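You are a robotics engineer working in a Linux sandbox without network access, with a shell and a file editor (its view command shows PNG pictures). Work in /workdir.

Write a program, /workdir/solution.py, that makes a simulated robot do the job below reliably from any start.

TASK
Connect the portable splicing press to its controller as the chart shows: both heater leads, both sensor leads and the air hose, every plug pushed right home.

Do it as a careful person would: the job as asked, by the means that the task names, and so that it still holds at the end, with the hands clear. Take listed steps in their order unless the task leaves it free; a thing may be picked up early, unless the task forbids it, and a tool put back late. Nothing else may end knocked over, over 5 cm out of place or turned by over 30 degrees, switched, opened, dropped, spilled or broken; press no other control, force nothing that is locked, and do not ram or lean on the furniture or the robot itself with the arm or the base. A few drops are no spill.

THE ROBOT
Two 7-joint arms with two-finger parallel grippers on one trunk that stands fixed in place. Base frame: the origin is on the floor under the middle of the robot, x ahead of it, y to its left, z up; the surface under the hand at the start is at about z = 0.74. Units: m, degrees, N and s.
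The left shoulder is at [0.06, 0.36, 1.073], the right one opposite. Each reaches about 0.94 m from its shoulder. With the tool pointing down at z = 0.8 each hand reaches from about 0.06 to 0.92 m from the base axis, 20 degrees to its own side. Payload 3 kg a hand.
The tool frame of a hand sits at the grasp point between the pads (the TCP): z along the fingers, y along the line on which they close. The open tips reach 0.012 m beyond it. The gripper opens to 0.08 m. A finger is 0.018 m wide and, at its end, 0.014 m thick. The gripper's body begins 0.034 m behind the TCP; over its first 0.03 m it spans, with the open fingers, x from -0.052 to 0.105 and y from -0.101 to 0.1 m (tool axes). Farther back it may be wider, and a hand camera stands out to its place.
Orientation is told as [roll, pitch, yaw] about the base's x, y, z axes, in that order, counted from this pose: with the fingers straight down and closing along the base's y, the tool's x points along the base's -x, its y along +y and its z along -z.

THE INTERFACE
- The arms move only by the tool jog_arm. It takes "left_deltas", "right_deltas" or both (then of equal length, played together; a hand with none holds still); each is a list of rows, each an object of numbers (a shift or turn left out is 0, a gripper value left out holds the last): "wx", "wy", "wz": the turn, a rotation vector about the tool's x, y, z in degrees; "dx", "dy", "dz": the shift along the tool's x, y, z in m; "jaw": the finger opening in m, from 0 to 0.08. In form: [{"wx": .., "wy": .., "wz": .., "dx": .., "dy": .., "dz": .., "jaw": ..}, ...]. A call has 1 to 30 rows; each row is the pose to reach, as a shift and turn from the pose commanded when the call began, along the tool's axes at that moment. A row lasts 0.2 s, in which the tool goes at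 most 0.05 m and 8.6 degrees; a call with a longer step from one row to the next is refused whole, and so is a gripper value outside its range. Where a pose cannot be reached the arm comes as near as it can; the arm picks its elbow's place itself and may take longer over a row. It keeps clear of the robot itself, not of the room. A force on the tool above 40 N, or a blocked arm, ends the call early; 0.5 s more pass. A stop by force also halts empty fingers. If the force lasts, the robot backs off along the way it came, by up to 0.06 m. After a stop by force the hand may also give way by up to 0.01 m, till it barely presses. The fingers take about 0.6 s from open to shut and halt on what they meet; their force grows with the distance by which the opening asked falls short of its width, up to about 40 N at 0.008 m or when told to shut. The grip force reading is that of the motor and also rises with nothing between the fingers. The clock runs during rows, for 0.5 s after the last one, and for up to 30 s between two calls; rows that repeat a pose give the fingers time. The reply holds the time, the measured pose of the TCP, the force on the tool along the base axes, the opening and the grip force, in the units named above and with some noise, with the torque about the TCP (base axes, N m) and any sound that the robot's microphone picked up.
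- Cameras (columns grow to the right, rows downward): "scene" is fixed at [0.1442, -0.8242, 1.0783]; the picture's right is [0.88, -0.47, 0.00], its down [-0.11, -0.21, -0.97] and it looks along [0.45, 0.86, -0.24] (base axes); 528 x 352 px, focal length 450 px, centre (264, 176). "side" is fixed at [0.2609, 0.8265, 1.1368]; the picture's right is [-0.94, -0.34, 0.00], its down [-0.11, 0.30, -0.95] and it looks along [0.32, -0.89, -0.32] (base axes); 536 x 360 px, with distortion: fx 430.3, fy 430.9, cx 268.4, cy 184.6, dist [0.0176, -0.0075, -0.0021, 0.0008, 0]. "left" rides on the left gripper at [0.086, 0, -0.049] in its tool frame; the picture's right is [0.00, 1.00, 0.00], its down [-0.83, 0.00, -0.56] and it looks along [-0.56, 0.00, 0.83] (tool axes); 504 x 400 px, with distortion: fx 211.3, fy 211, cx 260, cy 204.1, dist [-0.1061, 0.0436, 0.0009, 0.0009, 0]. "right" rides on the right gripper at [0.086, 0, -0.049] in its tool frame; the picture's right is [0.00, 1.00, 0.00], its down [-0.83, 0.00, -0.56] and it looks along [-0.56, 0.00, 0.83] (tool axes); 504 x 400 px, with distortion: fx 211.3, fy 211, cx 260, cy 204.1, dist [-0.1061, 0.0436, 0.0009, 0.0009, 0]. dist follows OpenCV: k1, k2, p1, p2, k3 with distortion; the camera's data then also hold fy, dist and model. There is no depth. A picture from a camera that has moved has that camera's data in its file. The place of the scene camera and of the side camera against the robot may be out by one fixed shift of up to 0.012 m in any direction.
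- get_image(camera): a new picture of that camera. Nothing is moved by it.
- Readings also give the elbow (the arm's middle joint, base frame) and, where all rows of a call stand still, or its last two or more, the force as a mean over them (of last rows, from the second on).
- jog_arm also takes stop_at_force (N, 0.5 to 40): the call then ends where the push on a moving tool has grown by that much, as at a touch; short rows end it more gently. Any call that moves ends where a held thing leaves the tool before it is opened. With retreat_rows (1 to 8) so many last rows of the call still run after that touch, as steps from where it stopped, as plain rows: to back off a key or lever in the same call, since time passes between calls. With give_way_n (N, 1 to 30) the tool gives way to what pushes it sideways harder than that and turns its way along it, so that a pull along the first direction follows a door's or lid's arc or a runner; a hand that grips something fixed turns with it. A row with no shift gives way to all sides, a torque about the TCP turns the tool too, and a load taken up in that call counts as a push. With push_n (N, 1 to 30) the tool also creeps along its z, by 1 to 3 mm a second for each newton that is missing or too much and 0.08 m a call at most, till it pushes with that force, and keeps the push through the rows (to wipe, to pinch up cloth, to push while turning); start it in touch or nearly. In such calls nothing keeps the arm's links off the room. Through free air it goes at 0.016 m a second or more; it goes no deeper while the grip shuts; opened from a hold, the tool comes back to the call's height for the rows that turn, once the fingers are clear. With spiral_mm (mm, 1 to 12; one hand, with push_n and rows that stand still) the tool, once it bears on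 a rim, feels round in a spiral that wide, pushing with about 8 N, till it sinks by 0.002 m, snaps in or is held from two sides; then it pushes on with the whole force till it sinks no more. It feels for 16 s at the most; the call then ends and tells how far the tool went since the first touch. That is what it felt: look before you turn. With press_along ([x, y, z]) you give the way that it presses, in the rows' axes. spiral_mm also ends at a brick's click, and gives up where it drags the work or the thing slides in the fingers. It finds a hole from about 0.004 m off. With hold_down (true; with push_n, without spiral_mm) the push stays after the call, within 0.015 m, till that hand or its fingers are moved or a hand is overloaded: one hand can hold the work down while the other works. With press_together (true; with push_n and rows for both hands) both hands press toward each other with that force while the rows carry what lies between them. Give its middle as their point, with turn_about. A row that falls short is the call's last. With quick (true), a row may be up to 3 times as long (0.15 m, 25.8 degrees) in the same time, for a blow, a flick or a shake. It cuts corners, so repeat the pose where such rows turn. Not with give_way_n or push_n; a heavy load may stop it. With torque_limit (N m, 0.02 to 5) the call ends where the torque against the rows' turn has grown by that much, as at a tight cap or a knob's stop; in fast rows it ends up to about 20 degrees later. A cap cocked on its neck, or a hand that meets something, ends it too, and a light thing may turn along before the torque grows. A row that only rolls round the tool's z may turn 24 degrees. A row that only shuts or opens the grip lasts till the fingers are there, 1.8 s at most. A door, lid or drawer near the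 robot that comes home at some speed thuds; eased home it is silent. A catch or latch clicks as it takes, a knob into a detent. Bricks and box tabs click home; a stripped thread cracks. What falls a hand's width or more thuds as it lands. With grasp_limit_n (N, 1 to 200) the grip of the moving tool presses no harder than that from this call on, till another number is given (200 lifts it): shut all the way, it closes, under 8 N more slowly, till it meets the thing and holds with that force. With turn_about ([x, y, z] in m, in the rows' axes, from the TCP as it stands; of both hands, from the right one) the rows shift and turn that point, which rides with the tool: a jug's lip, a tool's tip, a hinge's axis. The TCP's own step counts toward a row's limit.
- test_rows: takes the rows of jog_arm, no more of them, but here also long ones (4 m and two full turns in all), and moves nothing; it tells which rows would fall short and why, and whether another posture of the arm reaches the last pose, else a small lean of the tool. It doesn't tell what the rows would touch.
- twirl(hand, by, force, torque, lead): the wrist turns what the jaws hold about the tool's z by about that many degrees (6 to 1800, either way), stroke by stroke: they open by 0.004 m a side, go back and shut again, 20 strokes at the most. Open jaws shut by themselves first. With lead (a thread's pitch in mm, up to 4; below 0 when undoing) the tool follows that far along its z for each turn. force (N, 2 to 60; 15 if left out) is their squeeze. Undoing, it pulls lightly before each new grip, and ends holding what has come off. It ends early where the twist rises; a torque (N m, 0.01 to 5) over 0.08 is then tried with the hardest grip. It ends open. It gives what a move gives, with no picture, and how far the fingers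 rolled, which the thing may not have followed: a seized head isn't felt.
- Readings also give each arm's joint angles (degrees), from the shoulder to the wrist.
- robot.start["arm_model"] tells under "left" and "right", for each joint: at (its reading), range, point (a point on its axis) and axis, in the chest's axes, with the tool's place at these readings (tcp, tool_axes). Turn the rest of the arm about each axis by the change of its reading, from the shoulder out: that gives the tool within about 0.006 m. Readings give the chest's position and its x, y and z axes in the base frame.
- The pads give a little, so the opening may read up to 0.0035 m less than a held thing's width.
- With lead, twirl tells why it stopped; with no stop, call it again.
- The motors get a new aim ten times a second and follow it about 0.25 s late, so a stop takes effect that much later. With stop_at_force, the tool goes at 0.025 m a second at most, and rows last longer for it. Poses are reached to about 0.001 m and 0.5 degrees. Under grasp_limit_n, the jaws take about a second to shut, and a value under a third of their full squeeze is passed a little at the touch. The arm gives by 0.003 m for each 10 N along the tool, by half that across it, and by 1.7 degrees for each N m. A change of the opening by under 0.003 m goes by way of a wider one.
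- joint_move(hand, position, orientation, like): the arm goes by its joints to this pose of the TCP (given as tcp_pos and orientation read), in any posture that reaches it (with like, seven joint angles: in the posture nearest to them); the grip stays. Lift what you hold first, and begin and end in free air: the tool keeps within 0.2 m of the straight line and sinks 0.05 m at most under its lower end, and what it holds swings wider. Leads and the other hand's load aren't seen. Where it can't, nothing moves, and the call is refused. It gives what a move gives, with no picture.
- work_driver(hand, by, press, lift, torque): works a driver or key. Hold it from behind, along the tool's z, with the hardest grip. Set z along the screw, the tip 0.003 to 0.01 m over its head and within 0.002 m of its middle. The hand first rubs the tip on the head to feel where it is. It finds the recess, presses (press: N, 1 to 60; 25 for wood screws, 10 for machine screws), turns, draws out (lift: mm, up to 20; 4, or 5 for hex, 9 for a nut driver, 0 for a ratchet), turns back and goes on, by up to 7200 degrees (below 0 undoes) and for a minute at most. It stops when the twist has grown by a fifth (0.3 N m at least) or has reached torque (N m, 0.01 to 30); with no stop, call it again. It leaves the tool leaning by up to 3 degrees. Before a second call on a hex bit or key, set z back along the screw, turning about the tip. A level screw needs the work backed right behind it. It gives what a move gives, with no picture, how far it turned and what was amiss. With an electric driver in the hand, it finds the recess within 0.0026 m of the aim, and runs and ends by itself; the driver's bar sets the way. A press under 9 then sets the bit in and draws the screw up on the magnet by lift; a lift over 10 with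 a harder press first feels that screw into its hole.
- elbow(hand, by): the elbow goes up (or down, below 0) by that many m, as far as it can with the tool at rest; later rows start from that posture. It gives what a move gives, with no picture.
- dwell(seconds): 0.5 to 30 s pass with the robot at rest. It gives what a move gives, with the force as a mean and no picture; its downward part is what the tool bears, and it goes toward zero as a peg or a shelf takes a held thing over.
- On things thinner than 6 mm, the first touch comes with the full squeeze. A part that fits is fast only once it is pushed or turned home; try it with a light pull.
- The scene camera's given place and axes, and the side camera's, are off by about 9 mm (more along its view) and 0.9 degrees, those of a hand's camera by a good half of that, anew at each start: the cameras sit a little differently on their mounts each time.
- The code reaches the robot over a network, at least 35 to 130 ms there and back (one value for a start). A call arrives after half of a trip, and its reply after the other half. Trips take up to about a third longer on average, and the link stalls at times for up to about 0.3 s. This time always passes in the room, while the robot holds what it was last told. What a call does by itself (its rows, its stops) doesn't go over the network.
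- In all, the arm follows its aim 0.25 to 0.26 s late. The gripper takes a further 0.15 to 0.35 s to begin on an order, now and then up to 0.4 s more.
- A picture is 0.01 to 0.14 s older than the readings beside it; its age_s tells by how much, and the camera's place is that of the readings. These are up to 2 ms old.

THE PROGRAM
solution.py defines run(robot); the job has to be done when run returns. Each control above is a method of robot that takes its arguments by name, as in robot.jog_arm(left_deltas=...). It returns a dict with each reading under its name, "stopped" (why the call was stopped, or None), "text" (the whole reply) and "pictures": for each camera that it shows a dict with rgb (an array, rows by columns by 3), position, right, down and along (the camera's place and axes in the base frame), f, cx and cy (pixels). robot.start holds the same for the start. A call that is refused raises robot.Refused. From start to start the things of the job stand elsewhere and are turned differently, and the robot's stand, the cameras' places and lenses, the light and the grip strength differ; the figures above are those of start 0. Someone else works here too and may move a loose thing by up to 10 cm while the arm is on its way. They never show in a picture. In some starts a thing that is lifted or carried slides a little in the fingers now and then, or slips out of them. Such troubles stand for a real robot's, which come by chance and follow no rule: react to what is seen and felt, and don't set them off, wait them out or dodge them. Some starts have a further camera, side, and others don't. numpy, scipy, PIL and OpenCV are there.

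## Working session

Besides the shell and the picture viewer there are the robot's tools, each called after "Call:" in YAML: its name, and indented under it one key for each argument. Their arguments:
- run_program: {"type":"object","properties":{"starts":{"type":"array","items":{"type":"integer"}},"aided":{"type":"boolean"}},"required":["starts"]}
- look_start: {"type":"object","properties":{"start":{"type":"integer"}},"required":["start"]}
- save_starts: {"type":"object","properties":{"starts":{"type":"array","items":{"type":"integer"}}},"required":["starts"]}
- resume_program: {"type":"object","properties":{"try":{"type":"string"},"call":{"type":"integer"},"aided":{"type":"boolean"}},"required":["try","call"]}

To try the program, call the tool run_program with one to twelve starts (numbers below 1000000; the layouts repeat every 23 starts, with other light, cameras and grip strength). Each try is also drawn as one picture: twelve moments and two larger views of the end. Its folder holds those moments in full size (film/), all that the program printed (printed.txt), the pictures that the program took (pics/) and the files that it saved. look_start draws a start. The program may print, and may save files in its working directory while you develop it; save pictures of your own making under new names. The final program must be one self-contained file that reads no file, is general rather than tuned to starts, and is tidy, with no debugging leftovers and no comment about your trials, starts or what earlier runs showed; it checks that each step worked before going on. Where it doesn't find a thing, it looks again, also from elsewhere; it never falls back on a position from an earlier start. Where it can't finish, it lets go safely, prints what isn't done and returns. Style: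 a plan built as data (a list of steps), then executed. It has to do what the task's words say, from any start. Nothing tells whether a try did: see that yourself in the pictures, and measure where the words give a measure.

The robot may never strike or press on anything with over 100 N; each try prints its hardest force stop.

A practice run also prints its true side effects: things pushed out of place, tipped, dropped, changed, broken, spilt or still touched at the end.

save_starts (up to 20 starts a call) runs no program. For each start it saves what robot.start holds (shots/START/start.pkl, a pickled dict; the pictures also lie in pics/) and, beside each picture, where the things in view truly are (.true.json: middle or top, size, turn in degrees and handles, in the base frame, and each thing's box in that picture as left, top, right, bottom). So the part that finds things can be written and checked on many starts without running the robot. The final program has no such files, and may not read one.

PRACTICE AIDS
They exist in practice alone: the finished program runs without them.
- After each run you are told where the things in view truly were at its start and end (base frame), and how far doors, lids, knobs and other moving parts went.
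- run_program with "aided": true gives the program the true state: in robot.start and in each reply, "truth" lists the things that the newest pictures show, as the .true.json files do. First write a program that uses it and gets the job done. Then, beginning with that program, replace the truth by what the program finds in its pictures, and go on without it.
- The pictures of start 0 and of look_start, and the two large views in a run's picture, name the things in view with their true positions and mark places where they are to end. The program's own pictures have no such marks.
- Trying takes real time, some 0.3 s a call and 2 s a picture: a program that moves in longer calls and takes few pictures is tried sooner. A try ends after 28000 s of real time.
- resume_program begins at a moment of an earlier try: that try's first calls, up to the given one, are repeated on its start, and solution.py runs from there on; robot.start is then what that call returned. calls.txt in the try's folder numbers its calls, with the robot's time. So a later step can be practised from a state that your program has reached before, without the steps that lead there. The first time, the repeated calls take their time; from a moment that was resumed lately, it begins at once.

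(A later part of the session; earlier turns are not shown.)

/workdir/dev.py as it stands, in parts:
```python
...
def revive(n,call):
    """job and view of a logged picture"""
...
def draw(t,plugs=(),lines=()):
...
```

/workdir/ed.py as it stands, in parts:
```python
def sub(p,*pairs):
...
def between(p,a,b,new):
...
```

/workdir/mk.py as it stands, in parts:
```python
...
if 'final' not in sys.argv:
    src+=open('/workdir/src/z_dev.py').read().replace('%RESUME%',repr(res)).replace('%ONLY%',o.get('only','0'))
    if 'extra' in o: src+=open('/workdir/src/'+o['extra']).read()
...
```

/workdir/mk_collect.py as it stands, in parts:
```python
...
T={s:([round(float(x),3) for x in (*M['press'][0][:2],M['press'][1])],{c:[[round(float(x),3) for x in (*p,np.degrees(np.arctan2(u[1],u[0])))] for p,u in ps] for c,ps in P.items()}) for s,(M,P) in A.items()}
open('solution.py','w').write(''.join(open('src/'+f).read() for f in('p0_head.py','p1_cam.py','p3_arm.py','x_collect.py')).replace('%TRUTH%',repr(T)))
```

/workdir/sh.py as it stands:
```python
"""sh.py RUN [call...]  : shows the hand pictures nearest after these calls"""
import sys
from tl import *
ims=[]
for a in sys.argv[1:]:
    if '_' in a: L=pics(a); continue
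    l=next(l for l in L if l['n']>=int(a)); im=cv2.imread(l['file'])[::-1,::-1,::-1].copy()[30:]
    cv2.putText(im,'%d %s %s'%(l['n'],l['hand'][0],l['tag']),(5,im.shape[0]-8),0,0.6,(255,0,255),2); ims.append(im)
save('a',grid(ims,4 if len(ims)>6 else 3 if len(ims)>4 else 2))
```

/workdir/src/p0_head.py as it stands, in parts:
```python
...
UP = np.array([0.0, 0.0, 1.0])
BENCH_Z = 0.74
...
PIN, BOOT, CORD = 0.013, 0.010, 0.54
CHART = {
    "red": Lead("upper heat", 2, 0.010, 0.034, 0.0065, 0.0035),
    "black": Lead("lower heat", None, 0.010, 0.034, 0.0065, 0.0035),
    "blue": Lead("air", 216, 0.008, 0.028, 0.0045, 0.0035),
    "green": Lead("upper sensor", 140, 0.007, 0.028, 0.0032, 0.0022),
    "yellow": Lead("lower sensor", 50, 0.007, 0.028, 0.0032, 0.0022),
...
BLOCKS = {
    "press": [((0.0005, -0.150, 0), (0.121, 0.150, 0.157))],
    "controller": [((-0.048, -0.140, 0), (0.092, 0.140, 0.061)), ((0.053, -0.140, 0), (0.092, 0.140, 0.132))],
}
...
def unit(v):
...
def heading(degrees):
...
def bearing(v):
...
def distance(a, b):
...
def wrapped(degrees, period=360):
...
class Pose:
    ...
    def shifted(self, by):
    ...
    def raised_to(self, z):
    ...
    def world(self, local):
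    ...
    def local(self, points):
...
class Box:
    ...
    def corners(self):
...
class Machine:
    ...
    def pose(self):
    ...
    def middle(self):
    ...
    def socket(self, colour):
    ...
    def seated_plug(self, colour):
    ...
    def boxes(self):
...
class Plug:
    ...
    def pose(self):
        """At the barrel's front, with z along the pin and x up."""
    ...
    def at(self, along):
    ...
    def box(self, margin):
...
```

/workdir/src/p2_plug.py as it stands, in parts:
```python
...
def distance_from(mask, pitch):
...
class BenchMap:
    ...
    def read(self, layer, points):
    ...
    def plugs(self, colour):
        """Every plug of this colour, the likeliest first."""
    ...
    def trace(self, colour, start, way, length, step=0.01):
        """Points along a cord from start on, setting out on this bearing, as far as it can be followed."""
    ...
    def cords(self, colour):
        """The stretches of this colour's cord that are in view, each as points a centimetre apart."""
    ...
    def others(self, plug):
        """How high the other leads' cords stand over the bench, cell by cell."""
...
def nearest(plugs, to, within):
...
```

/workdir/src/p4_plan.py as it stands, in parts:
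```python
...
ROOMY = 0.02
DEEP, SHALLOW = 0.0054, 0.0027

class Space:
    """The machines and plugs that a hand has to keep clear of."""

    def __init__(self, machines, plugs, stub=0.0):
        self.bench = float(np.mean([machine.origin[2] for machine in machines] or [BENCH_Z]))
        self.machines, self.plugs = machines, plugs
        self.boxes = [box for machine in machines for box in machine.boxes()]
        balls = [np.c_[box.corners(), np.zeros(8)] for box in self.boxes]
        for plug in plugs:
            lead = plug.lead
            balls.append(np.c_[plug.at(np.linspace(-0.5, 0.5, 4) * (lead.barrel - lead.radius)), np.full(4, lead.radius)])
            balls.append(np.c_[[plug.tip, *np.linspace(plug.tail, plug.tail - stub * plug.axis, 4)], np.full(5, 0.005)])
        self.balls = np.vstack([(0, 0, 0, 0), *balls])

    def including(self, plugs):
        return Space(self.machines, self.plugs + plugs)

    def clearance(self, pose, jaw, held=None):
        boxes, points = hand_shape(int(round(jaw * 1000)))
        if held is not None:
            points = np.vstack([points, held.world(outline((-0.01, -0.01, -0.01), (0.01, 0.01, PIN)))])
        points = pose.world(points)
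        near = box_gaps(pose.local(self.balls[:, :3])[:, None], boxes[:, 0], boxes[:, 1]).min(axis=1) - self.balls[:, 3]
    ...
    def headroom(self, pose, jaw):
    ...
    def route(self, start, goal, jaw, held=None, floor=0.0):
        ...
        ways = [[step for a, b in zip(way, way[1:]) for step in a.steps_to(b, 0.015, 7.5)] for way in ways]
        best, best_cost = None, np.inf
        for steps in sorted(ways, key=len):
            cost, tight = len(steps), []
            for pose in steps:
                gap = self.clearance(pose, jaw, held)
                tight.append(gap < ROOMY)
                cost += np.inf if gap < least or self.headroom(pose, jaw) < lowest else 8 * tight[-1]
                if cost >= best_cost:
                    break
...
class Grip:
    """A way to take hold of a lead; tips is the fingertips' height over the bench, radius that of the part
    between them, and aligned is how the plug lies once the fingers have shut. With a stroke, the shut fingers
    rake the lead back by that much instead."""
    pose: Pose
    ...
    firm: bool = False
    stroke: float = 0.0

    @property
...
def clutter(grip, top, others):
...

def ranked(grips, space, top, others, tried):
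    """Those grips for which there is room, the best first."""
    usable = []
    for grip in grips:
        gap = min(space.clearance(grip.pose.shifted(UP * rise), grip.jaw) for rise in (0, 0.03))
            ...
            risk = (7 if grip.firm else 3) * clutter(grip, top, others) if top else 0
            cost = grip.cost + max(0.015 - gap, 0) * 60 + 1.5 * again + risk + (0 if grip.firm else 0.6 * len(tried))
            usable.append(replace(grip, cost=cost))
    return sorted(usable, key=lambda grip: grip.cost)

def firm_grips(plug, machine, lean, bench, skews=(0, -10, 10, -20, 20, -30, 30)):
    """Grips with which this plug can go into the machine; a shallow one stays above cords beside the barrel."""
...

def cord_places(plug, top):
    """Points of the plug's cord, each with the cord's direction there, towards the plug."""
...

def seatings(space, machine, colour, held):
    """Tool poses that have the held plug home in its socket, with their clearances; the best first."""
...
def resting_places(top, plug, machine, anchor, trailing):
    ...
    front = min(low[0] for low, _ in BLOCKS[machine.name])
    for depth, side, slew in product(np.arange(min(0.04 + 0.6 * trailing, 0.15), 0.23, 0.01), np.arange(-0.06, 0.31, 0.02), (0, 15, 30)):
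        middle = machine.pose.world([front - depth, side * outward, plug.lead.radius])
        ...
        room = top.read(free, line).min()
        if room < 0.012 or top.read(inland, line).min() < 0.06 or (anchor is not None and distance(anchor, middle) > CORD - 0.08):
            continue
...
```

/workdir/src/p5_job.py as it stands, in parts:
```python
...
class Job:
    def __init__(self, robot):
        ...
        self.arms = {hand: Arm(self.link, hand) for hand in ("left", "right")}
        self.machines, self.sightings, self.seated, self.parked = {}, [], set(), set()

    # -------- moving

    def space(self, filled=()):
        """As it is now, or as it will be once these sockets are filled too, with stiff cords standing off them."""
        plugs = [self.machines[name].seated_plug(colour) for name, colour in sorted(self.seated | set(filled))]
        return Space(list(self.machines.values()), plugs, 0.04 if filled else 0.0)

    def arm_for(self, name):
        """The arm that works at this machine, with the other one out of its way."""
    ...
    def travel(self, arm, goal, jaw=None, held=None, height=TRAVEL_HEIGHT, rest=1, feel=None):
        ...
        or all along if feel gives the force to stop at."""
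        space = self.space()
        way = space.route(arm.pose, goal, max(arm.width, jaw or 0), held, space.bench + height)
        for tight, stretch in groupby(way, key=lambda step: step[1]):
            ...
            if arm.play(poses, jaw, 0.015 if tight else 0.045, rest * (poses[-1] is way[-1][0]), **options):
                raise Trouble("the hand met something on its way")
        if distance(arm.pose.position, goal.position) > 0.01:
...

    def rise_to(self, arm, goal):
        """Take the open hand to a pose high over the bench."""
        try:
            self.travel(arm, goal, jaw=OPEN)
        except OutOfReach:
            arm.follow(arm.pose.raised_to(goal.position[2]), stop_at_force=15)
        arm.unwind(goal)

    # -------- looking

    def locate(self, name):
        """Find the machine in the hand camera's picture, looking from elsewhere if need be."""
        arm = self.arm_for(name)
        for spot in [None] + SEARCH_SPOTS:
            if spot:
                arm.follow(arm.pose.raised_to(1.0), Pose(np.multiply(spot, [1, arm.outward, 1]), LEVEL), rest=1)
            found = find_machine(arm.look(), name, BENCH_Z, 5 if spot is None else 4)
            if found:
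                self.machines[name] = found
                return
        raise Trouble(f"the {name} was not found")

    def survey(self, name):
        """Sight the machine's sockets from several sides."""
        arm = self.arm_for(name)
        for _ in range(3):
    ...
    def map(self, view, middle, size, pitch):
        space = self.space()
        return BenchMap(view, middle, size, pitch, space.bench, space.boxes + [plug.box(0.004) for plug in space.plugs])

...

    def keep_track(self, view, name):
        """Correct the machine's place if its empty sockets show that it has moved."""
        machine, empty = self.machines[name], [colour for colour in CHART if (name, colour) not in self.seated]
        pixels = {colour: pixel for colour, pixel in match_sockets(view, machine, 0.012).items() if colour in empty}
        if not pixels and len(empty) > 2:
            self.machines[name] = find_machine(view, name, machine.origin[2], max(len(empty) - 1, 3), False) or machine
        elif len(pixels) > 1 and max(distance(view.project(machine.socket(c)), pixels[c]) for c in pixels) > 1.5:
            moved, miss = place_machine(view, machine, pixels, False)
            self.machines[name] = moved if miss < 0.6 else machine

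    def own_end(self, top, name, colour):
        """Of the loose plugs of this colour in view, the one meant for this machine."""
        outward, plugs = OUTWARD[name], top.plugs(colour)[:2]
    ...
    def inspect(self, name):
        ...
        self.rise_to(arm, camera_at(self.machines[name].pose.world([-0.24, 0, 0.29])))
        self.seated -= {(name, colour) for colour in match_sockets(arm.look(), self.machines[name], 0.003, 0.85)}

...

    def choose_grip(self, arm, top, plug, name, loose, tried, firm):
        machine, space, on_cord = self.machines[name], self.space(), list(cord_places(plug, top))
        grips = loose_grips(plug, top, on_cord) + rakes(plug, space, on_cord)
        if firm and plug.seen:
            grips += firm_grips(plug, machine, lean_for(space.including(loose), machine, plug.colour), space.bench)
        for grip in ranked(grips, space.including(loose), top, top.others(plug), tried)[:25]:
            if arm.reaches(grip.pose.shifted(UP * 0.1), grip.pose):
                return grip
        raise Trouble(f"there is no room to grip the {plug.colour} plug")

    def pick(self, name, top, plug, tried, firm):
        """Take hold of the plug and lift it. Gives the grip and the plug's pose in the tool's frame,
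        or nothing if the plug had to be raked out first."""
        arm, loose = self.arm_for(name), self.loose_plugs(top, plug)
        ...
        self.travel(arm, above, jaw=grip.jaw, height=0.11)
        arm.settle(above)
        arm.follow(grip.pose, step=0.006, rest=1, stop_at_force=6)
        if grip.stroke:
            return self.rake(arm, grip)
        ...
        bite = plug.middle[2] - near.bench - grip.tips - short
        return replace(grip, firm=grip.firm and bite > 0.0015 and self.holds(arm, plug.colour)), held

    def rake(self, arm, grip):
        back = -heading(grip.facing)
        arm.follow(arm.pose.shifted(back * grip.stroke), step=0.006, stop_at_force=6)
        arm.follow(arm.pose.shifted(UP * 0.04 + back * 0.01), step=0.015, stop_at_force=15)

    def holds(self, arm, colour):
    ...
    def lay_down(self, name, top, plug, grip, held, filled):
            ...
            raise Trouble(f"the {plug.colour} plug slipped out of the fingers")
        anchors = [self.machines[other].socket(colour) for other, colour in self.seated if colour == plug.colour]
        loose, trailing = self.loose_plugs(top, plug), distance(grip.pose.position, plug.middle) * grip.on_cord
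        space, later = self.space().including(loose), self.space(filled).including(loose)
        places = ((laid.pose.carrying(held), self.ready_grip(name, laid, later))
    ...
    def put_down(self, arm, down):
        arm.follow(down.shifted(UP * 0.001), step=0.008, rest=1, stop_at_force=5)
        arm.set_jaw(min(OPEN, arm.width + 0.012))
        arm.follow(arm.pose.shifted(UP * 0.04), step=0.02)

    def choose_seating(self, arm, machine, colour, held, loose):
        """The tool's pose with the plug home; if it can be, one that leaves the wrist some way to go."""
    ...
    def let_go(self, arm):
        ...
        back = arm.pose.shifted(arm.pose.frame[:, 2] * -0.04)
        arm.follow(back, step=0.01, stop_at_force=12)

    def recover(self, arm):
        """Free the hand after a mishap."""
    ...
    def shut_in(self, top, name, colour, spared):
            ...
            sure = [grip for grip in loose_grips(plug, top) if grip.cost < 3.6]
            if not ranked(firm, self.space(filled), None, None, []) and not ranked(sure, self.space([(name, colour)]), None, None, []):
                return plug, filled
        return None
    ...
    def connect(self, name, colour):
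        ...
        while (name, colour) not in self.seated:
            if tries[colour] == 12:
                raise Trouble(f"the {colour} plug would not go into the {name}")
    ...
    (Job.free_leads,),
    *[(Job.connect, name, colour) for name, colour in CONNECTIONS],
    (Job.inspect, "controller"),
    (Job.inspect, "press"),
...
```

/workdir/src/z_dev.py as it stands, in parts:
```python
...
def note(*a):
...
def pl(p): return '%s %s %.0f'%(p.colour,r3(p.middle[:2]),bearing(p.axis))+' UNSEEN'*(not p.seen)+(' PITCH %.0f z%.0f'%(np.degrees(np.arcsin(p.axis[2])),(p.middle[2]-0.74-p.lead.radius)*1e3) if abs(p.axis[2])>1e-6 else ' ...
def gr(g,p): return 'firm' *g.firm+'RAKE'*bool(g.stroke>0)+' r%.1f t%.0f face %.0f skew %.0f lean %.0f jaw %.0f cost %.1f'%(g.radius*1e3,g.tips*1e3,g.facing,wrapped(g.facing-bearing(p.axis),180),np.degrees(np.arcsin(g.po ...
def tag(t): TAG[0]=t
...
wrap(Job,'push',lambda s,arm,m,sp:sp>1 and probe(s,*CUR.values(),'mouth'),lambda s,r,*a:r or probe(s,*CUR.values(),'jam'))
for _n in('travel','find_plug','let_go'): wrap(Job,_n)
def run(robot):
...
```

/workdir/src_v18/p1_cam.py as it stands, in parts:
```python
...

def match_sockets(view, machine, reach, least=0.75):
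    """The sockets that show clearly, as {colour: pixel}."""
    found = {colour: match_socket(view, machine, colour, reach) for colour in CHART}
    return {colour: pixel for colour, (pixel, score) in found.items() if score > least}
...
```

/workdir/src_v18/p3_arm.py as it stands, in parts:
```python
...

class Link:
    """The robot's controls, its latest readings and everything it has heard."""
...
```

View /workdir/v/a.png

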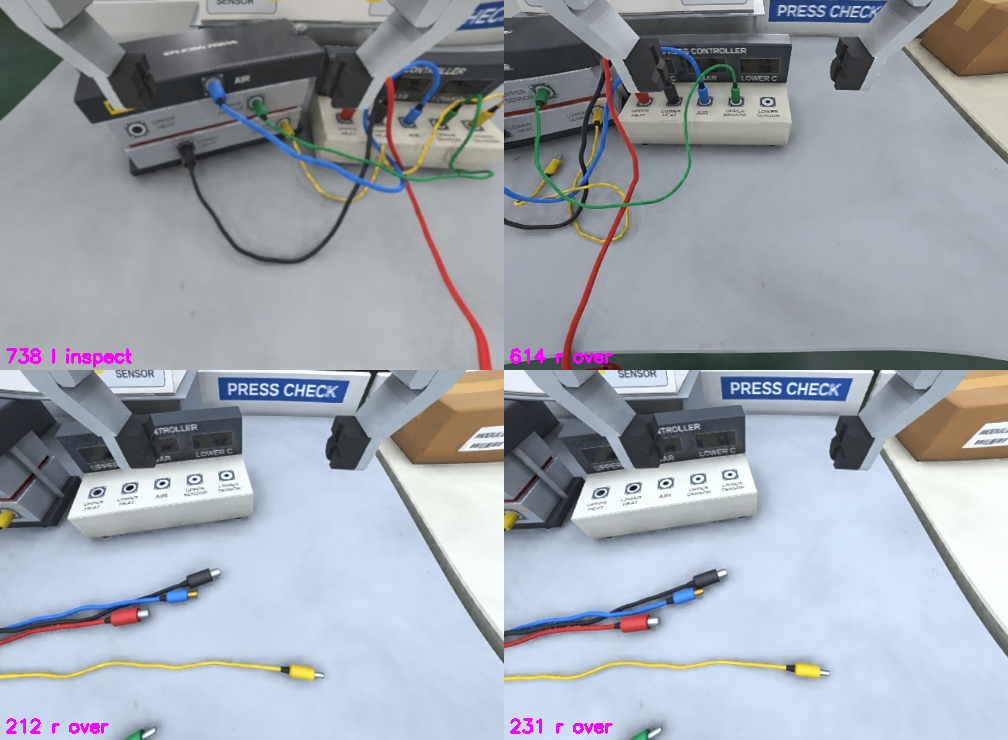

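```bash
cd /workdir && cat > t_44.py <<'E'
from dev import *
run,over,close,colour=sys.argv[1],int(sys.argv[2]),int(sys.argv[3]),sys.argv[4]
j,v,l=revive(run,over); top=j.map(v,v.eye+[0.19,0,0],(0.56,0.72),0.001); name='press' if l['hand']=='left' else 'controller'
p=j.own_end(top,name,colour); loose=j.loose_plugs(top,p); print(l['n'],j.machines[name].pose.local(p.middle),bearing(p.axis)-j.machines[name].yaw,j.machines[name].yaw)
j,v,l=revive(run,close); near=j.map(v,p.middle,(0.3,0.3),0.0006); p=nearest(near.plugs(colour),p,0.03); sp=j.space(); spl=sp.including(loose); o=near.others(p)
for g in loose_grips(p,near):
    gap=[min(s.clearance(g.pose.shifted(UP*r),g.jaw) for r in(0,0.03)) for s in(Space(sp.machines,[]),sp,spl)]
    if gap[0]>0: print('face %.0f lean %.0f tips %.0f cost %.1f'%(g.facing,np.degrees(np.arcsin(g.pose.frame[:,2]@heading(g.facing))),g.tips*1e3,g.cost),np.round(np.array(gap)*1e3),'clutter %.2f'%clutter(g,near,o))
E
python t_44.py 022_start44 80 87 blue
python - <<'E'
import re,glob
rows=[]
for f in sorted(glob.glob('/workdir/runs/02[2]_start*/trace.txt')+glob.glob('/workdir/runs/017_start*/trace.txt')):
    L=[l for l in open(f) if ' grip ' in l or 'picked' in l or 'TROUBLE pick' in l or '  insert' in l]
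    for i,l in enumerate(L):
        m=re.search(r'firm r([\d.]+) t(\d+).*cost ([\d.]+)',l)
        if m and ' grip ' in l and i+1<len(L):
            ok='firm=True' in L[i+1] and i+2<len(L) and 'insert True' in L[i+2]
            rows.append((float(m[3]),ok,f[14:17]))
import numpy as np
for lo,hi in((0,.3),(.3,.7),(.7,1.2),(1.2,1.8),(1.8,2.5),(2.5,9)):
    print(lo,hi,[ '%d/%d'%(sum(o for c,o,r in rows if lo<=c<hi and r==R),sum(1 for c,o,r in rows if lo<=c<hi and r==R)) for R in('017','022')])
E
```

```text
80 [-0.0694  0.0342  0.008 ] 101.99679766919976 -11.50858436256803
0 0.3 ['56/58', '68/69']
0.3 0.7 ['17/18', '18/18']
0.7 1.2 ['10/10', '10/12']
1.2 1.8 ['3/3', '2/4']
1.8 2.5 ['5/5', '3/6']
2.5 9 ['4/4', '7/16']Traceback (most recent call last):
  File "/workdir/t_44.py", line 5, in <module>
    j,v,l=revive(run,close); near=j.map(v,p.middle,(0.3,0.3),0.0006); p=nearest(near.plugs(colour),p,0.03); sp=j.space(); spl=sp.including(loose); o=near.others(p)
                                                                                                                                                     ~~~~~~~~~~~^^^
  File "/workdir/src/p2_plug.py", line 165, in others
    cv2.fillConvexPoly(own, np.round(self.silhouette(plug)).astype(np.int32), 1)
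                                     ~~~~~~~~~~~~~~~^^^^^^
  File "/workdir/src/p2_plug.py", line 61, in silhouette
    cells = self.cells(plug.rims())
                       ^^^^^^^^^
AttributeError: 'NoneType' object has no attribute 'rims'
```

```bash
cd /workdir && python - <<'E'
from dev import *
print([(l['n'],l['tag']) for l in tl.pics('022_start44') if 78<l['n']<112])
E
python t_44.py 022_start44 80 85 blue; python sh.py 022_start44 82 85 100 103
```

```text
[(80, 'over'), (83, 'close blue'), (86, 'close blue'), (97, 'over'), (100, 'close blue'), (103, 'close blue')]
80 [-0.0694  0.0342  0.008 ] 101.99679766919976 -11.50858436256803
face -46 lean 30 tips 2 cost 3.2 [ 16.  16. -13.] clutter 0.00
face -36 lean 30 tips 2 cost 3.7 [32. 32. -1.] clutter 0.00
face -10 lean 0 tips 2 cost 7.1 [18. -3. -3.] clutter 0.00
face -10 lean 30 tips 2 cost 7.4 [51. 31. 31.] clutter 0.00
face 2 lean 0 tips 2 cost 8.0 [10. -9. -9.] clutter 0.00
face 2 lean 30 tips 2 cost 8.3 [47. 14. 14.] clutter 0.00
face 14 lean 30 tips 2 cost 7.3 [30. -3. -3.] clutter 0.00
```

View /workdir/v/a.png

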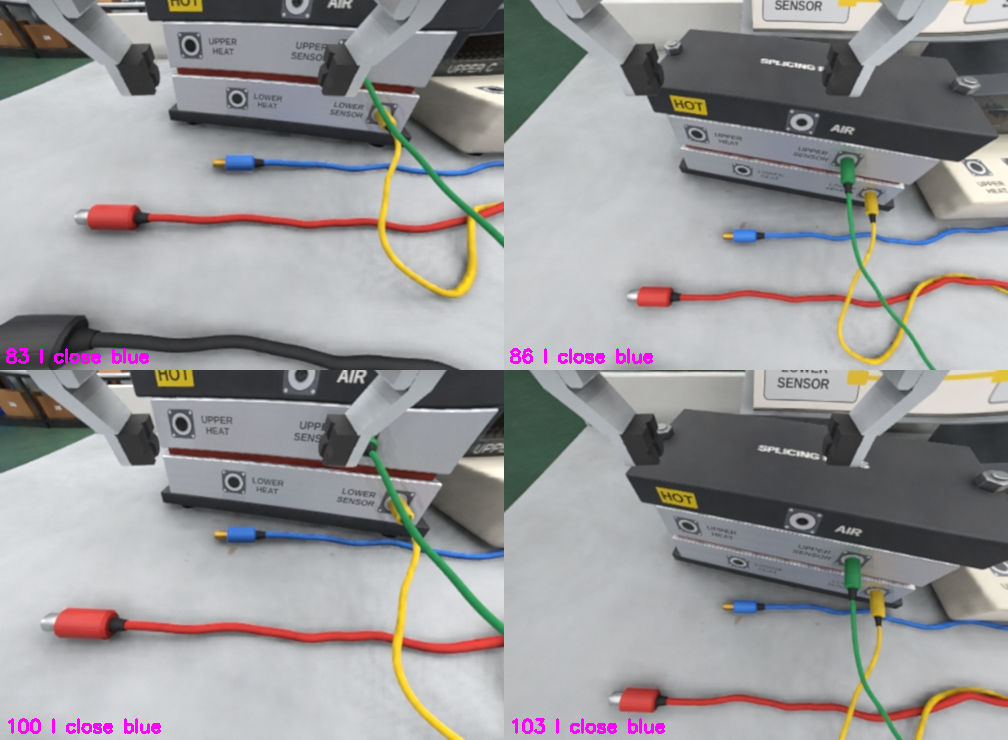

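```bash
cd /workdir && cat > t_base.py <<'E'
from dev import *
ims=[]
for call in (83,100,86):
    j,v,l=revive('022_start44',call); m=j.machines['press']; S=4
    im=cv2.resize(v.rgb,None,fx=S,fy=S,interpolation=cv2.INTER_CUBIC)
    def line(a,b,c):
        p=(v.project(m.pose.world(np.linspace(a,b,20)))+0.5)*S-0.5; cv2.polylines(im,[p.round().astype(np.int32)],False,c,1)
    line((0,-.15,0.02),(0,.15,0.02),(255,0,255))
    line((-.008,-.15,0.018),(-.008,.15,0.018),(0,255,255)); line((-.008,-.15,0.008),(-.008,.15,0.008),(0,255,0))
    line((0,.15,0),(0,.15,.157),(255,0,255)); line((0,-.15,.157),(0,.15,.157),(255,0,255))
    c=(v.project(m.pose.world([0,0.1,0.05]))*S).astype(int)
    ims.append(im[max(c[1]-260,0):c[1]+330,max(c[0]-330,0):c[0]+270][::-1,::-1])
h=min(i.shape[0] for i in ims); cv2.imwrite('v/a.png',np.hstack([i[-h:] for i in ims])[...,::-1])
print(m.pose.local([[0.6838,0.3076,0.7707],[0.6797,0.3167,0.7709]]),m.yaw)
E
python t_base.py
```

```text
[[-0.0314  0.0302  0.0307]
 [-0.0372  0.0383  0.0309]] -11.50858436256803
```

View /workdir/v/a.png

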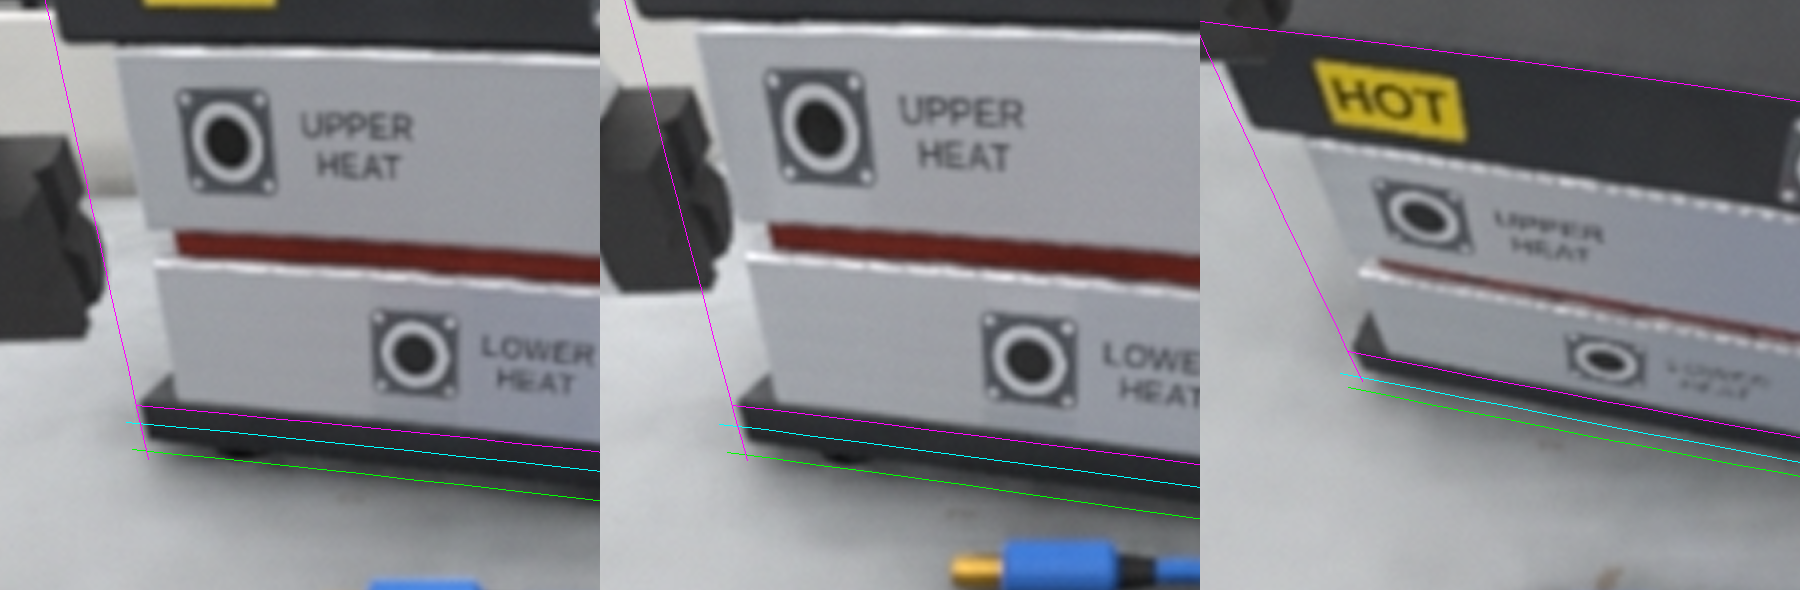

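```bash
cd /workdir && cp -r src src_v22 && python - <<'E'
from ed import *
between('p4_plan.py','class Space:','    def clearance','''class Space:
    """The machines and plugs that a hand has to keep clear of; stub is how much of a seated plug's cord counts too."""

    def __init__(self, machines, seated, loose=(), stub=0.0):
        self.machines, self.seated, self.loose, self.stub = machines, seated, loose, stub
        self.bench = float(np.mean([machine.origin[2] for machine in machines] or [BENCH_Z]))
        self.boxes = [box for machine in machines for box in machine.boxes()]
        balls = [np.c_[box.corners(), np.zeros(8)] for box in self.boxes]
        for plug in (*seated, *loose):
            lead = plug.lead
            balls.append(np.c_[plug.at(np.linspace(-0.5, 0.5, 4) * (lead.barrel - lead.radius)), np.full(4, lead.radius)])
            balls.append(np.c_[[plug.tip, plug.tail], np.full(2, 0.005)])
        balls += [np.c_[np.linspace(plug.tail, plug.tail - stub * plug.axis, 4), np.full(4, 0.005)] for plug in seated]
        self.balls = np.vstack([(0, 0, 0, 0), *balls])

    def including(self, loose):
        return Space(self.machines, self.seated, loose, self.stub)

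    def with_cords(self):
        return Space(self.machines, self.seated, self.loose, 0.04)

''')
sub('p4_plan.py','''        best, best_cost = None, np.inf
''','''        best, best_cost, corded = None, np.inf, self.with_cords()
''','''                gap = self.clearance(pose, jaw, held)
                tight.append(gap < ROOMY)
                cost += np.inf if gap < least or self.headroom(pose, jaw) < lowest else 8 * tight[-1]
''','''                tight.append(corded.clearance(pose, jaw, held) < ROOMY)
                blocked = self.headroom(pose, jaw) < lowest or (tight[-1] and self.clearance(pose, jaw, held) < least)
                cost += np.inf if blocked else 8 * tight[-1]
''','''With a stroke, the shut fingers
    rake the lead back by that much instead."""''','''With a stroke, the shut fingers
    make that move over the bench instead and take along what lies in their way."""''','    stroke: float = 0.0\n','    stroke: np.ndarray = None\n',
'''            cost = grip.cost + max(0.015 - gap, 0) * 60 + 1.5 * again + risk + (0 if grip.firm else 0.6 * len(tried))
''','''            squeeze = max(0.015 - gap, 0) * 60 + 2 * (corded.clearance(grip.pose, grip.jaw) < 0)
            cost = grip.cost + squeeze + 1.5 * again + risk + (0 if grip.firm else 0.6 * len(tried))
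''','    usable = []\n','    usable, corded = [], space.with_cords()\n')
between('p4_plan.py','def cord_places','def seatings','''def cord_places(plug, top, arched):
    """Points of the plug's cord, each with its direction towards the plug and a cost. The fingers could
    catch in the leads that are arched, those with both ends seated."""
    arches = distance_from(np.any([top.masks[colour] & (colour in arched) for colour in CHART], axis=0), top.pitch)
    for line in top.cords(plug.colour):
        for before, point, after in zip(line[:-2:2], line[1:-1:2], line[2::2]):
            way, far = unit(after - before), distance(point, plug.tail)
            if far > 0.015:
                yield (np.r_[point[:2], top.bench + plug.lead.cord_radius], way * np.sign(way @ (plug.middle - point)),
                       15 * far + 100 * max(0.05 - top.read(arches, point), 0))


def loose_grips(plug, top, on_cord=()):
    """Grips on the barrel or at these places on the cord that are good enough to move the plug elsewhere.
    A slant of about 65 degrees would let the barrel slip; squeezing it end to end is a last resort."""
    lead, places = plug.lead, []
    if plug.seen:
        places += [(plug.middle, plug.axis, lead.radius, (0, 15, 30, 42, 52), lead.radius - 0.0015, 2.0),
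                   (plug.middle, plug.axis, lead.radius, (0, 15, 30), SHALLOW, 2.4),
                   (plug.middle, plug.axis, lead.radius, (78, 90), lead.radius - 0.0015, 7.0)]
    places += [(point, axis, lead.cord_radius, (0, 20, 40), lead.cord_radius, 3 + cost) for point, axis, cost in on_cord]
    grips = []
    for point, axis, radius, skews, bite, cost in places:
        facings = {round(wrapped(bearing(axis) + skew * way + back)) for skew in skews for way in (1, -1) for back in (0, 180)}
        for facing, lean in product(sorted(facings), (0, 18, 30, -30)):
            if -95 <= facing <= 120:
                grip = grip_on(plug, point, axis, radius, facing, lean, 0.011, bite, top.bench)
                grips.append(replace(grip, cost=cost + 0.8 * grip.cost + abs(lean) / 100 + (grip.jaw == OPEN)))
    return grips


def rakes(plug, space, on_cord):
    """Ways to draw a lead that lies close along a machine's front out into the open."""
    lead, found = plug.lead, []
    places = [(plug.at(-0.004), plug.axis, lead.radius, 4.0)] * plug.seen
    places += [(point, axis, lead.cord_radius, 5 + cost) for point, axis, cost in on_cord]
    for (point, axis, radius, cost), machine in product(places, space.machines):
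        low, high = BLOCKS[machine.name][0]
        x, y, _ = machine.pose.local(point)
        depth, tips = low[0] - x, max(radius - 0.004, 0.0008)
        if not (0 < depth < 0.075 and abs(y) < high[1] + 0.04 and abs(axis @ heading(machine.yaw)) < 0.7):
            continue
        for slew, lean, past in product((0, 12, -12), (20, 30), (1.6, 1.1, 0.6)):
            facing, stroke = machine.yaw + slew, max(0.07 - depth, 0.03) + past * radius
            corner = Pose(np.r_[point[:2], space.bench + tips] + past * radius * heading(facing), tool_frame(facing, lean))
            found.append(Grip(Pose(corner.world([-0.009, 0, -0.012]), corner.frame), 0.0, facing, tips, plug, radius,
                              cost + (abs(slew) + lean) / 100 + (1.6 - past) / 2, stroke=-stroke * heading(facing)))
    return found


def sweeps(plug, space, top, others):
    """Ways to push leads that lie close beside the barrel away from it, from beyond its pin or behind its boot."""
    def crowded(middle, away):
        return np.count_nonzero(top.read(others, plane_grid(middle, plug.axis, away, 24, 22, 0.001))) > 30

    found, ground = [], np.r_[plug.middle[:2], top.corner[2]]
    beyond, behind = plug.lead.barrel / 2 + PIN, -plug.lead.barrel / 2 - BOOT
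    spots = [*product((beyond + 0.019, beyond + 0.035), (0, -0.008, -0.016)), (behind - 0.016, 0.014), (behind - 0.035, 0.014)]
    for side, (along, aside), reach in product((90, -90), spots, (0.04, 0.026)):
        away = heading(bearing(plug.axis) + side)
        line, facing = ground + along * heading(bearing(plug.axis)), wrapped(bearing(away), 180)
        pose = Pose(np.r_[line[:2], top.bench + 0.0128] + aside * away, tool_frame(facing, 0))
        stroke = (reach - min(aside, 0)) * away
        if (crowded(ground + (plug.lead.radius + 0.009) * away, away) and crowded(line + (aside + 0.02) * away, away)
                and min(box.gap(pose.position + stroke) for box in space.boxes) > 0.05
                and space.clearance(pose.shifted(stroke), 0) > 0.004):
            found.append(Grip(pose, 0.0, facing, 0.0008, plug, 0.0, 0.9 + 8 * abs(along) - 10 * reach, stroke=stroke))
    return found


''')
sub('p4_plan.py','0.15), 0.23, 0.01), np.arange(-0.06, 0.31, 0.02), (0, 15, 30)):','0.15), 0.28, 0.01), np.arange(-0.06, 0.31, 0.02), (0, 15, 30, 45)):',
'top.read(inland, line).min() < 0.06 or (anchor is not None and distance(anchor, middle) > CORD - 0.08)','top.read(inland, line).min() < 0.05 or (anchor is not None and distance(anchor, middle) > CORD - 0.03)')

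sub('p3_arm.py','''class Link:''','''class Met(Trouble):
    """The hand met something on its way."""


class Link:''')
between('p5_job.py','    def space(self','    def arm_for','''    def space(self, filled=()):
        """As it is now, or as it will be once these sockets are filled too."""
        seated = [self.machines[name].seated_plug(colour) for name, colour in sorted(self.seated | set(filled))]
        return Space(list(self.machines.values()), seated)

''')
sub('p5_job.py','raise Trouble("the hand met something on its way")','raise Met("the hand met something on its way")',
'self.seated, self.parked = {}, [], set(), set()\n','self.seated, self.parked = {}, [], set(), set()\n        self.way_in = {}\n')
between('p5_job.py','    def rise_to','    # -------- looking','''    def rise_to(self, arm, goal):
        """Take the open hand to a pose high over the bench, feeling for cords if it has been among them."""
        for sidestep in (0, 0.03, -0.03, None):
            try:
                self.travel(arm, goal, jaw=OPEN, feel=6 if arm.hand in self.way_in else None)
            except OutOfReach:
                arm.follow(arm.pose.raised_to(goal.position[2]), stop_at_force=6)
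            except Met:
                if sidestep is None or arm.hand not in self.way_in:
                    raise
                self.slip_out(arm, sidestep)
                continue
            self.way_in.pop(arm.hand, None)
            return arm.unwind(goal)

    def slip_out(self, arm, sidestep):
        """Get rid of a cord that hangs on the hand: go back to where it went in, and leave straight upwards."""
        entry = self.way_in[arm.hand]
        aside = entry.shifted(entry.frame[:, 1] * sidestep)
        with suppress(Trouble):
            self.travel(arm, entry, height=0, feel=8)
            arm.follow(aside, step=0.01, stop_at_force=6)
            arm.follow(arm.pose.shifted(UP * 0.1), step=0.015, stop_at_force=5)

''')
between('p5_job.py','    def keep_track','    def own_end','''    def keep_track(self, view, name):
        """Correct the machine's place if its empty sockets show that it has moved."""
        machine, empty = self.machines[name], [colour for colour in CHART if (name, colour) not in self.seated]
        pixels = match_sockets(view, machine, 0.012, 0.75, empty) or match_sockets(view, machine, 0.025, 0.85, empty)
        shift = max((distance(view.project(machine.socket(colour)), pixels[colour]) for colour in pixels), default=0)
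        if not pixels and len(empty) > 2:
            self.machines[name] = find_machine(view, name, machine.origin[2], max(len(empty) - 1, 3), False) or machine
        elif shift > (1.5 if len(pixels) > 1 else 3.0):
            moved, miss = place_machine(view, machine, pixels, False)
            self.machines[name] = moved if miss < 0.6 else machine

''')
sub('p1_cam.py','def match_sockets(view, machine, reach, least=0.75):','def match_sockets(view, machine, reach, least=0.75, colours=CHART):','reach) for colour in CHART}','reach) for colour in colours}')
sub('p5_job.py','self.machines[name], 0.003, 0.85)}','self.machines[name], 0.025, 0.85)}',
'for plug in space.plugs]','for plug in space.seated]',
'''        space = self.space()
        pose = next(''','''        space = self.space().with_cords()
        pose = next(''',
'space, later = self.space().including(loose), self.space(filled).including(loose)','space, later = self.space().including(loose), self.space(filled).including(loose).with_cords()',
'[self.machines[other].socket(colour) for other, colour in self.seated if colour == plug.colour]','[other.tail for other in self.space().seated if other.colour == plug.colour]',
'''            if not ranked(firm, self.space(filled), None, None, []) and not ranked(sure, self.space([(name, colour)]), None, None, []):
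''','''            soon = self.space([(name, colour)]).including([other for other in self.loose_plugs(top, plug) if other.colour != colour])
            if not fits(firm, self.space(filled).with_cords()) and not fits(sure, soon.with_cords()):
''','bite > 0.0015','bite > 0.0005','tries[colour] == 12','tries[colour] == 15')
between('p5_job.py','    def choose_grip','        for grip in ranked','''    def choose_grip(self, arm, top, plug, name, loose, tried, firm):
        machine, space, others = self.machines[name], self.space(), top.others(plug)
        arched = [colour for colour in CHART if all((other, colour) in self.seated for other in ORDER)]
        on_cord = list(cord_places(plug, top, arched))
        grips = loose_grips(plug, top, on_cord) + rakes(plug, space, on_cord)
        if firm and plug.seen:
            direct = firm_grips(plug, machine, lean_for(space.including(loose), machine, plug.colour), space.bench)
            grips += direct + sweeps(plug, space, top, others) * fits(direct, space)
''')
sub('p5_job.py','top, top.others(plug), tried)[:25]','top, others, tried)[:25]','''        arm.settle(above)
''','''        arm.settle(above)
        self.way_in[arm.hand] = above
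''','if grip.stroke:','if grip.stroke is not None:','or nothing if the plug had to be raked out first.','or nothing if the fingers first had to make room.',
'''        back = -heading(grip.facing)
        arm.follow(arm.pose.shifted(back * grip.stroke), step=0.006, stop_at_force=6)
        arm.follow(arm.pose.shifted(UP * 0.04 + back * 0.01), step=0.015, stop_at_force=15)
''','''        arm.follow(arm.pose.shifted(grip.stroke), step=0.006, stop_at_force=6)
        arm.follow(arm.pose.shifted(UP * 0.04), step=0.015, stop_at_force=8)
''','''        arm.follow(back, step=0.01, stop_at_force=12)
''','''        arm.follow(back, step=0.01, stop_at_force=12)
        self.way_in[arm.hand] = arm.pose
''','''        arm.set_jaw(min(OPEN, arm.width + 0.012))
        arm.follow(arm.pose.shifted(UP * 0.03 - heading(0) * 0.005), step=0.01, stop_at_force=15)
''','''        arm.set_jaw(min(OPEN, arm.width + 0.012))
        if arm.pose.position[2] < self.space().bench + 0.05:
            arm.follow(arm.pose.shifted(UP * 0.03 - heading(0) * 0.005), step=0.01, stop_at_force=8)
''','''    *[(Job.connect, name, colour) for name, colour in CONNECTIONS],
    (Job.park, "left"),''','''    *[(Job.connect, name, colour) for name, colour in CONNECTIONS],
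    (Job.park, "left"),''')
between('p4_plan.py','def ranked','def firm_grips','''def room_for(grip, space):
    return min(space.clearance(grip.pose.shifted(UP * rise), grip.jaw) for rise in (0, 0.03))


def fits(grips, space):
    return any(room_for(grip, space) > 0.004 for grip in grips)


def ranked(grips, space, top, others, tried):
    """Those grips for which there is room, the best first."""
    usable, corded = [], space.with_cords()
    for grip in grips:
        gap = room_for(grip, space)
        if gap > 0.004:
            again = sum(distance(grip.pose.position, other.pose.position) < 0.03 and abs(grip.tips - other.tips) < 0.001
                        and abs(wrapped(grip.facing - other.facing)) < 20 for other in tried)
            squeeze = max(0.015 - gap, 0) * 60 + 2 * (corded.clearance(grip.pose, grip.jaw) < 0)
            risk = 7 * clutter(grip, top, others) if grip.firm else 3 * clutter(grip, top, others) + 0.6 * len(tried)
            usable.append(replace(grip, cost=grip.cost + squeeze + 1.5 * again + risk))
    return sorted(usable, key=lambda grip: grip.cost)


''')
sub('z_dev.py',"'RAKE'*bool(g.stroke>0)","('' if g.stroke is None else 'RAKE' if g.radius else 'SWEEP %.0f'%bearing(g.stroke))","for _n in('travel'","wrap(Job,'slip_out',lambda s,a,k:note('  SLIPOUT',k))\nfor _n in('travel'")
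E
cat > t_pl.py <<'E'
"""t_pl.py RUN:call ... replans the grip logged at that call"""
from dev import *
ims=[]
for a in sys.argv[1:]:
    run,call,colour=a.split(':'); P=tl.pics(run); call=int(call)
    close=[l for l in P if l['n']<=call and l['tag'].startswith('close')][-1]['n']; over=[l for l in P if l['n']<=call and l['tag']=='over'][-1]['n']
    j,v,l=revive(run,over); top=j.map(v,v.eye+[0.19,0,0],(0.56,0.72),0.001); name='press' if l['hand']=='left' else 'controller'
    p=j.own_end(top,name,colour); loose=j.loose_plugs(top,p)
    j,v,l=revive(run,close); near=j.map(v,p.middle,(0.3,0.3),0.0006); p=nearest(near.plugs(colour),p,0.03)
    class A:
        def reaches(s,*a): return True
    t=time.process_time(); g=j.choose_grip(A(),near,p,name,loose,[],True); t=time.process_time()-t
    print(a,'firm'*g.firm,'stroke',g.stroke,'r %.1f face %.0f tips %.0f cost %.1f'%(g.radius*1e3,g.facing,g.tips*1e3,g.cost),'%.1fs'%t)
    rect=lambda c,w,h:np.array([c+heading(g.facing)*x*w+heading(g.facing+90)*y*h for x,y in((1,1),(1,-1),(-1,-1),(-1,1),(1,1))])
    c=np.r_[g.pose.position[:2],near.corner[2]]; lines=[rect(c+heading(g.facing+90)*s*(g.jaw/2+0.007),0.009,0.007) for s in(1,-1)]
    if g.stroke is not None: lines.append(np.array([c,c+g.stroke]))
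    anchors=[o.tail for o in j.space().seated if o.colour==colour]
    t=time.process_time(); R=resting_places(top,p,j.machines[name],anchors[0] if anchors else None,0); print('   places',len(R),R and (R[0].middle,round(bearing(R[0].axis))),'%.1fs'%(time.process_time()-t))
    ims.append(draw(near,[p]+R[:1],lines))
cv2.imwrite('v/a.png',tl.grid(ims,4)[...,::-1])
E
python t_pl.py 022_start50:264:red 022_start50:375:red 022_start57:198:red 022_start57:219:red 022_start44:87:blue 022_start85:431:blue 022_start76:182:red 022_start64:256:red
```

```text
022_start50:264:red  stroke [0.0479 0.0036 0.    ] r 0.0 face 4 tips 1 cost 1.0 0.8s
   places 66 (array([ 0.7196, -0.0821,  0.7505]), -86) 0.1s
022_start50:375:red  stroke [0.0257 0.0037 0.    ] r 0.0 face 8 tips 1 cost 1.0 0.9s
   places 48 (array([ 0.7296, -0.0813,  0.7505]), -86) 0.1s
022_start57:198:red firm stroke None r 10.0 face 113 tips 7 cost 2.1 0.8s
   places 134 (array([ 0.6008, -0.2384,  0.7504]), -94) 0.1s
022_start57:219:red  stroke [0.0546 0.0123 0.    ] r 0.0 face 13 tips 1 cost 0.9 0.9s
   places 123 (array([ 0.597 , -0.2188,  0.7504]), -79) 0.1s
022_start44:87:blue  stroke None r 8.0 face -46 tips 2 cost 3.6 0.2s
   places 1157 (array([0.6582, 0.3228, 0.748 ]), 78) 0.3s
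022_start85:431:blue  stroke None r 3.5 face -17 tips 1 cost 5.7 0.9s
   places 695 (array([ 0.7012, -0.0893,  0.7478]), -99) 0.2s
022_start76:182:red firm stroke None r 10.0 face 52 tips 5 cost 2.7 1.0s
   places 874 (array([0.6437, 0.224 , 0.7498]), 74) 0.3s
022_start64:256:red  stroke [-0.0469  0.0101  0.    ] r 0.0 face -12 tips 1 cost 1.4 1.0s
   places 175 (array([ 0.4312, -0.2148,  0.7492]), -111) 0.1s
```

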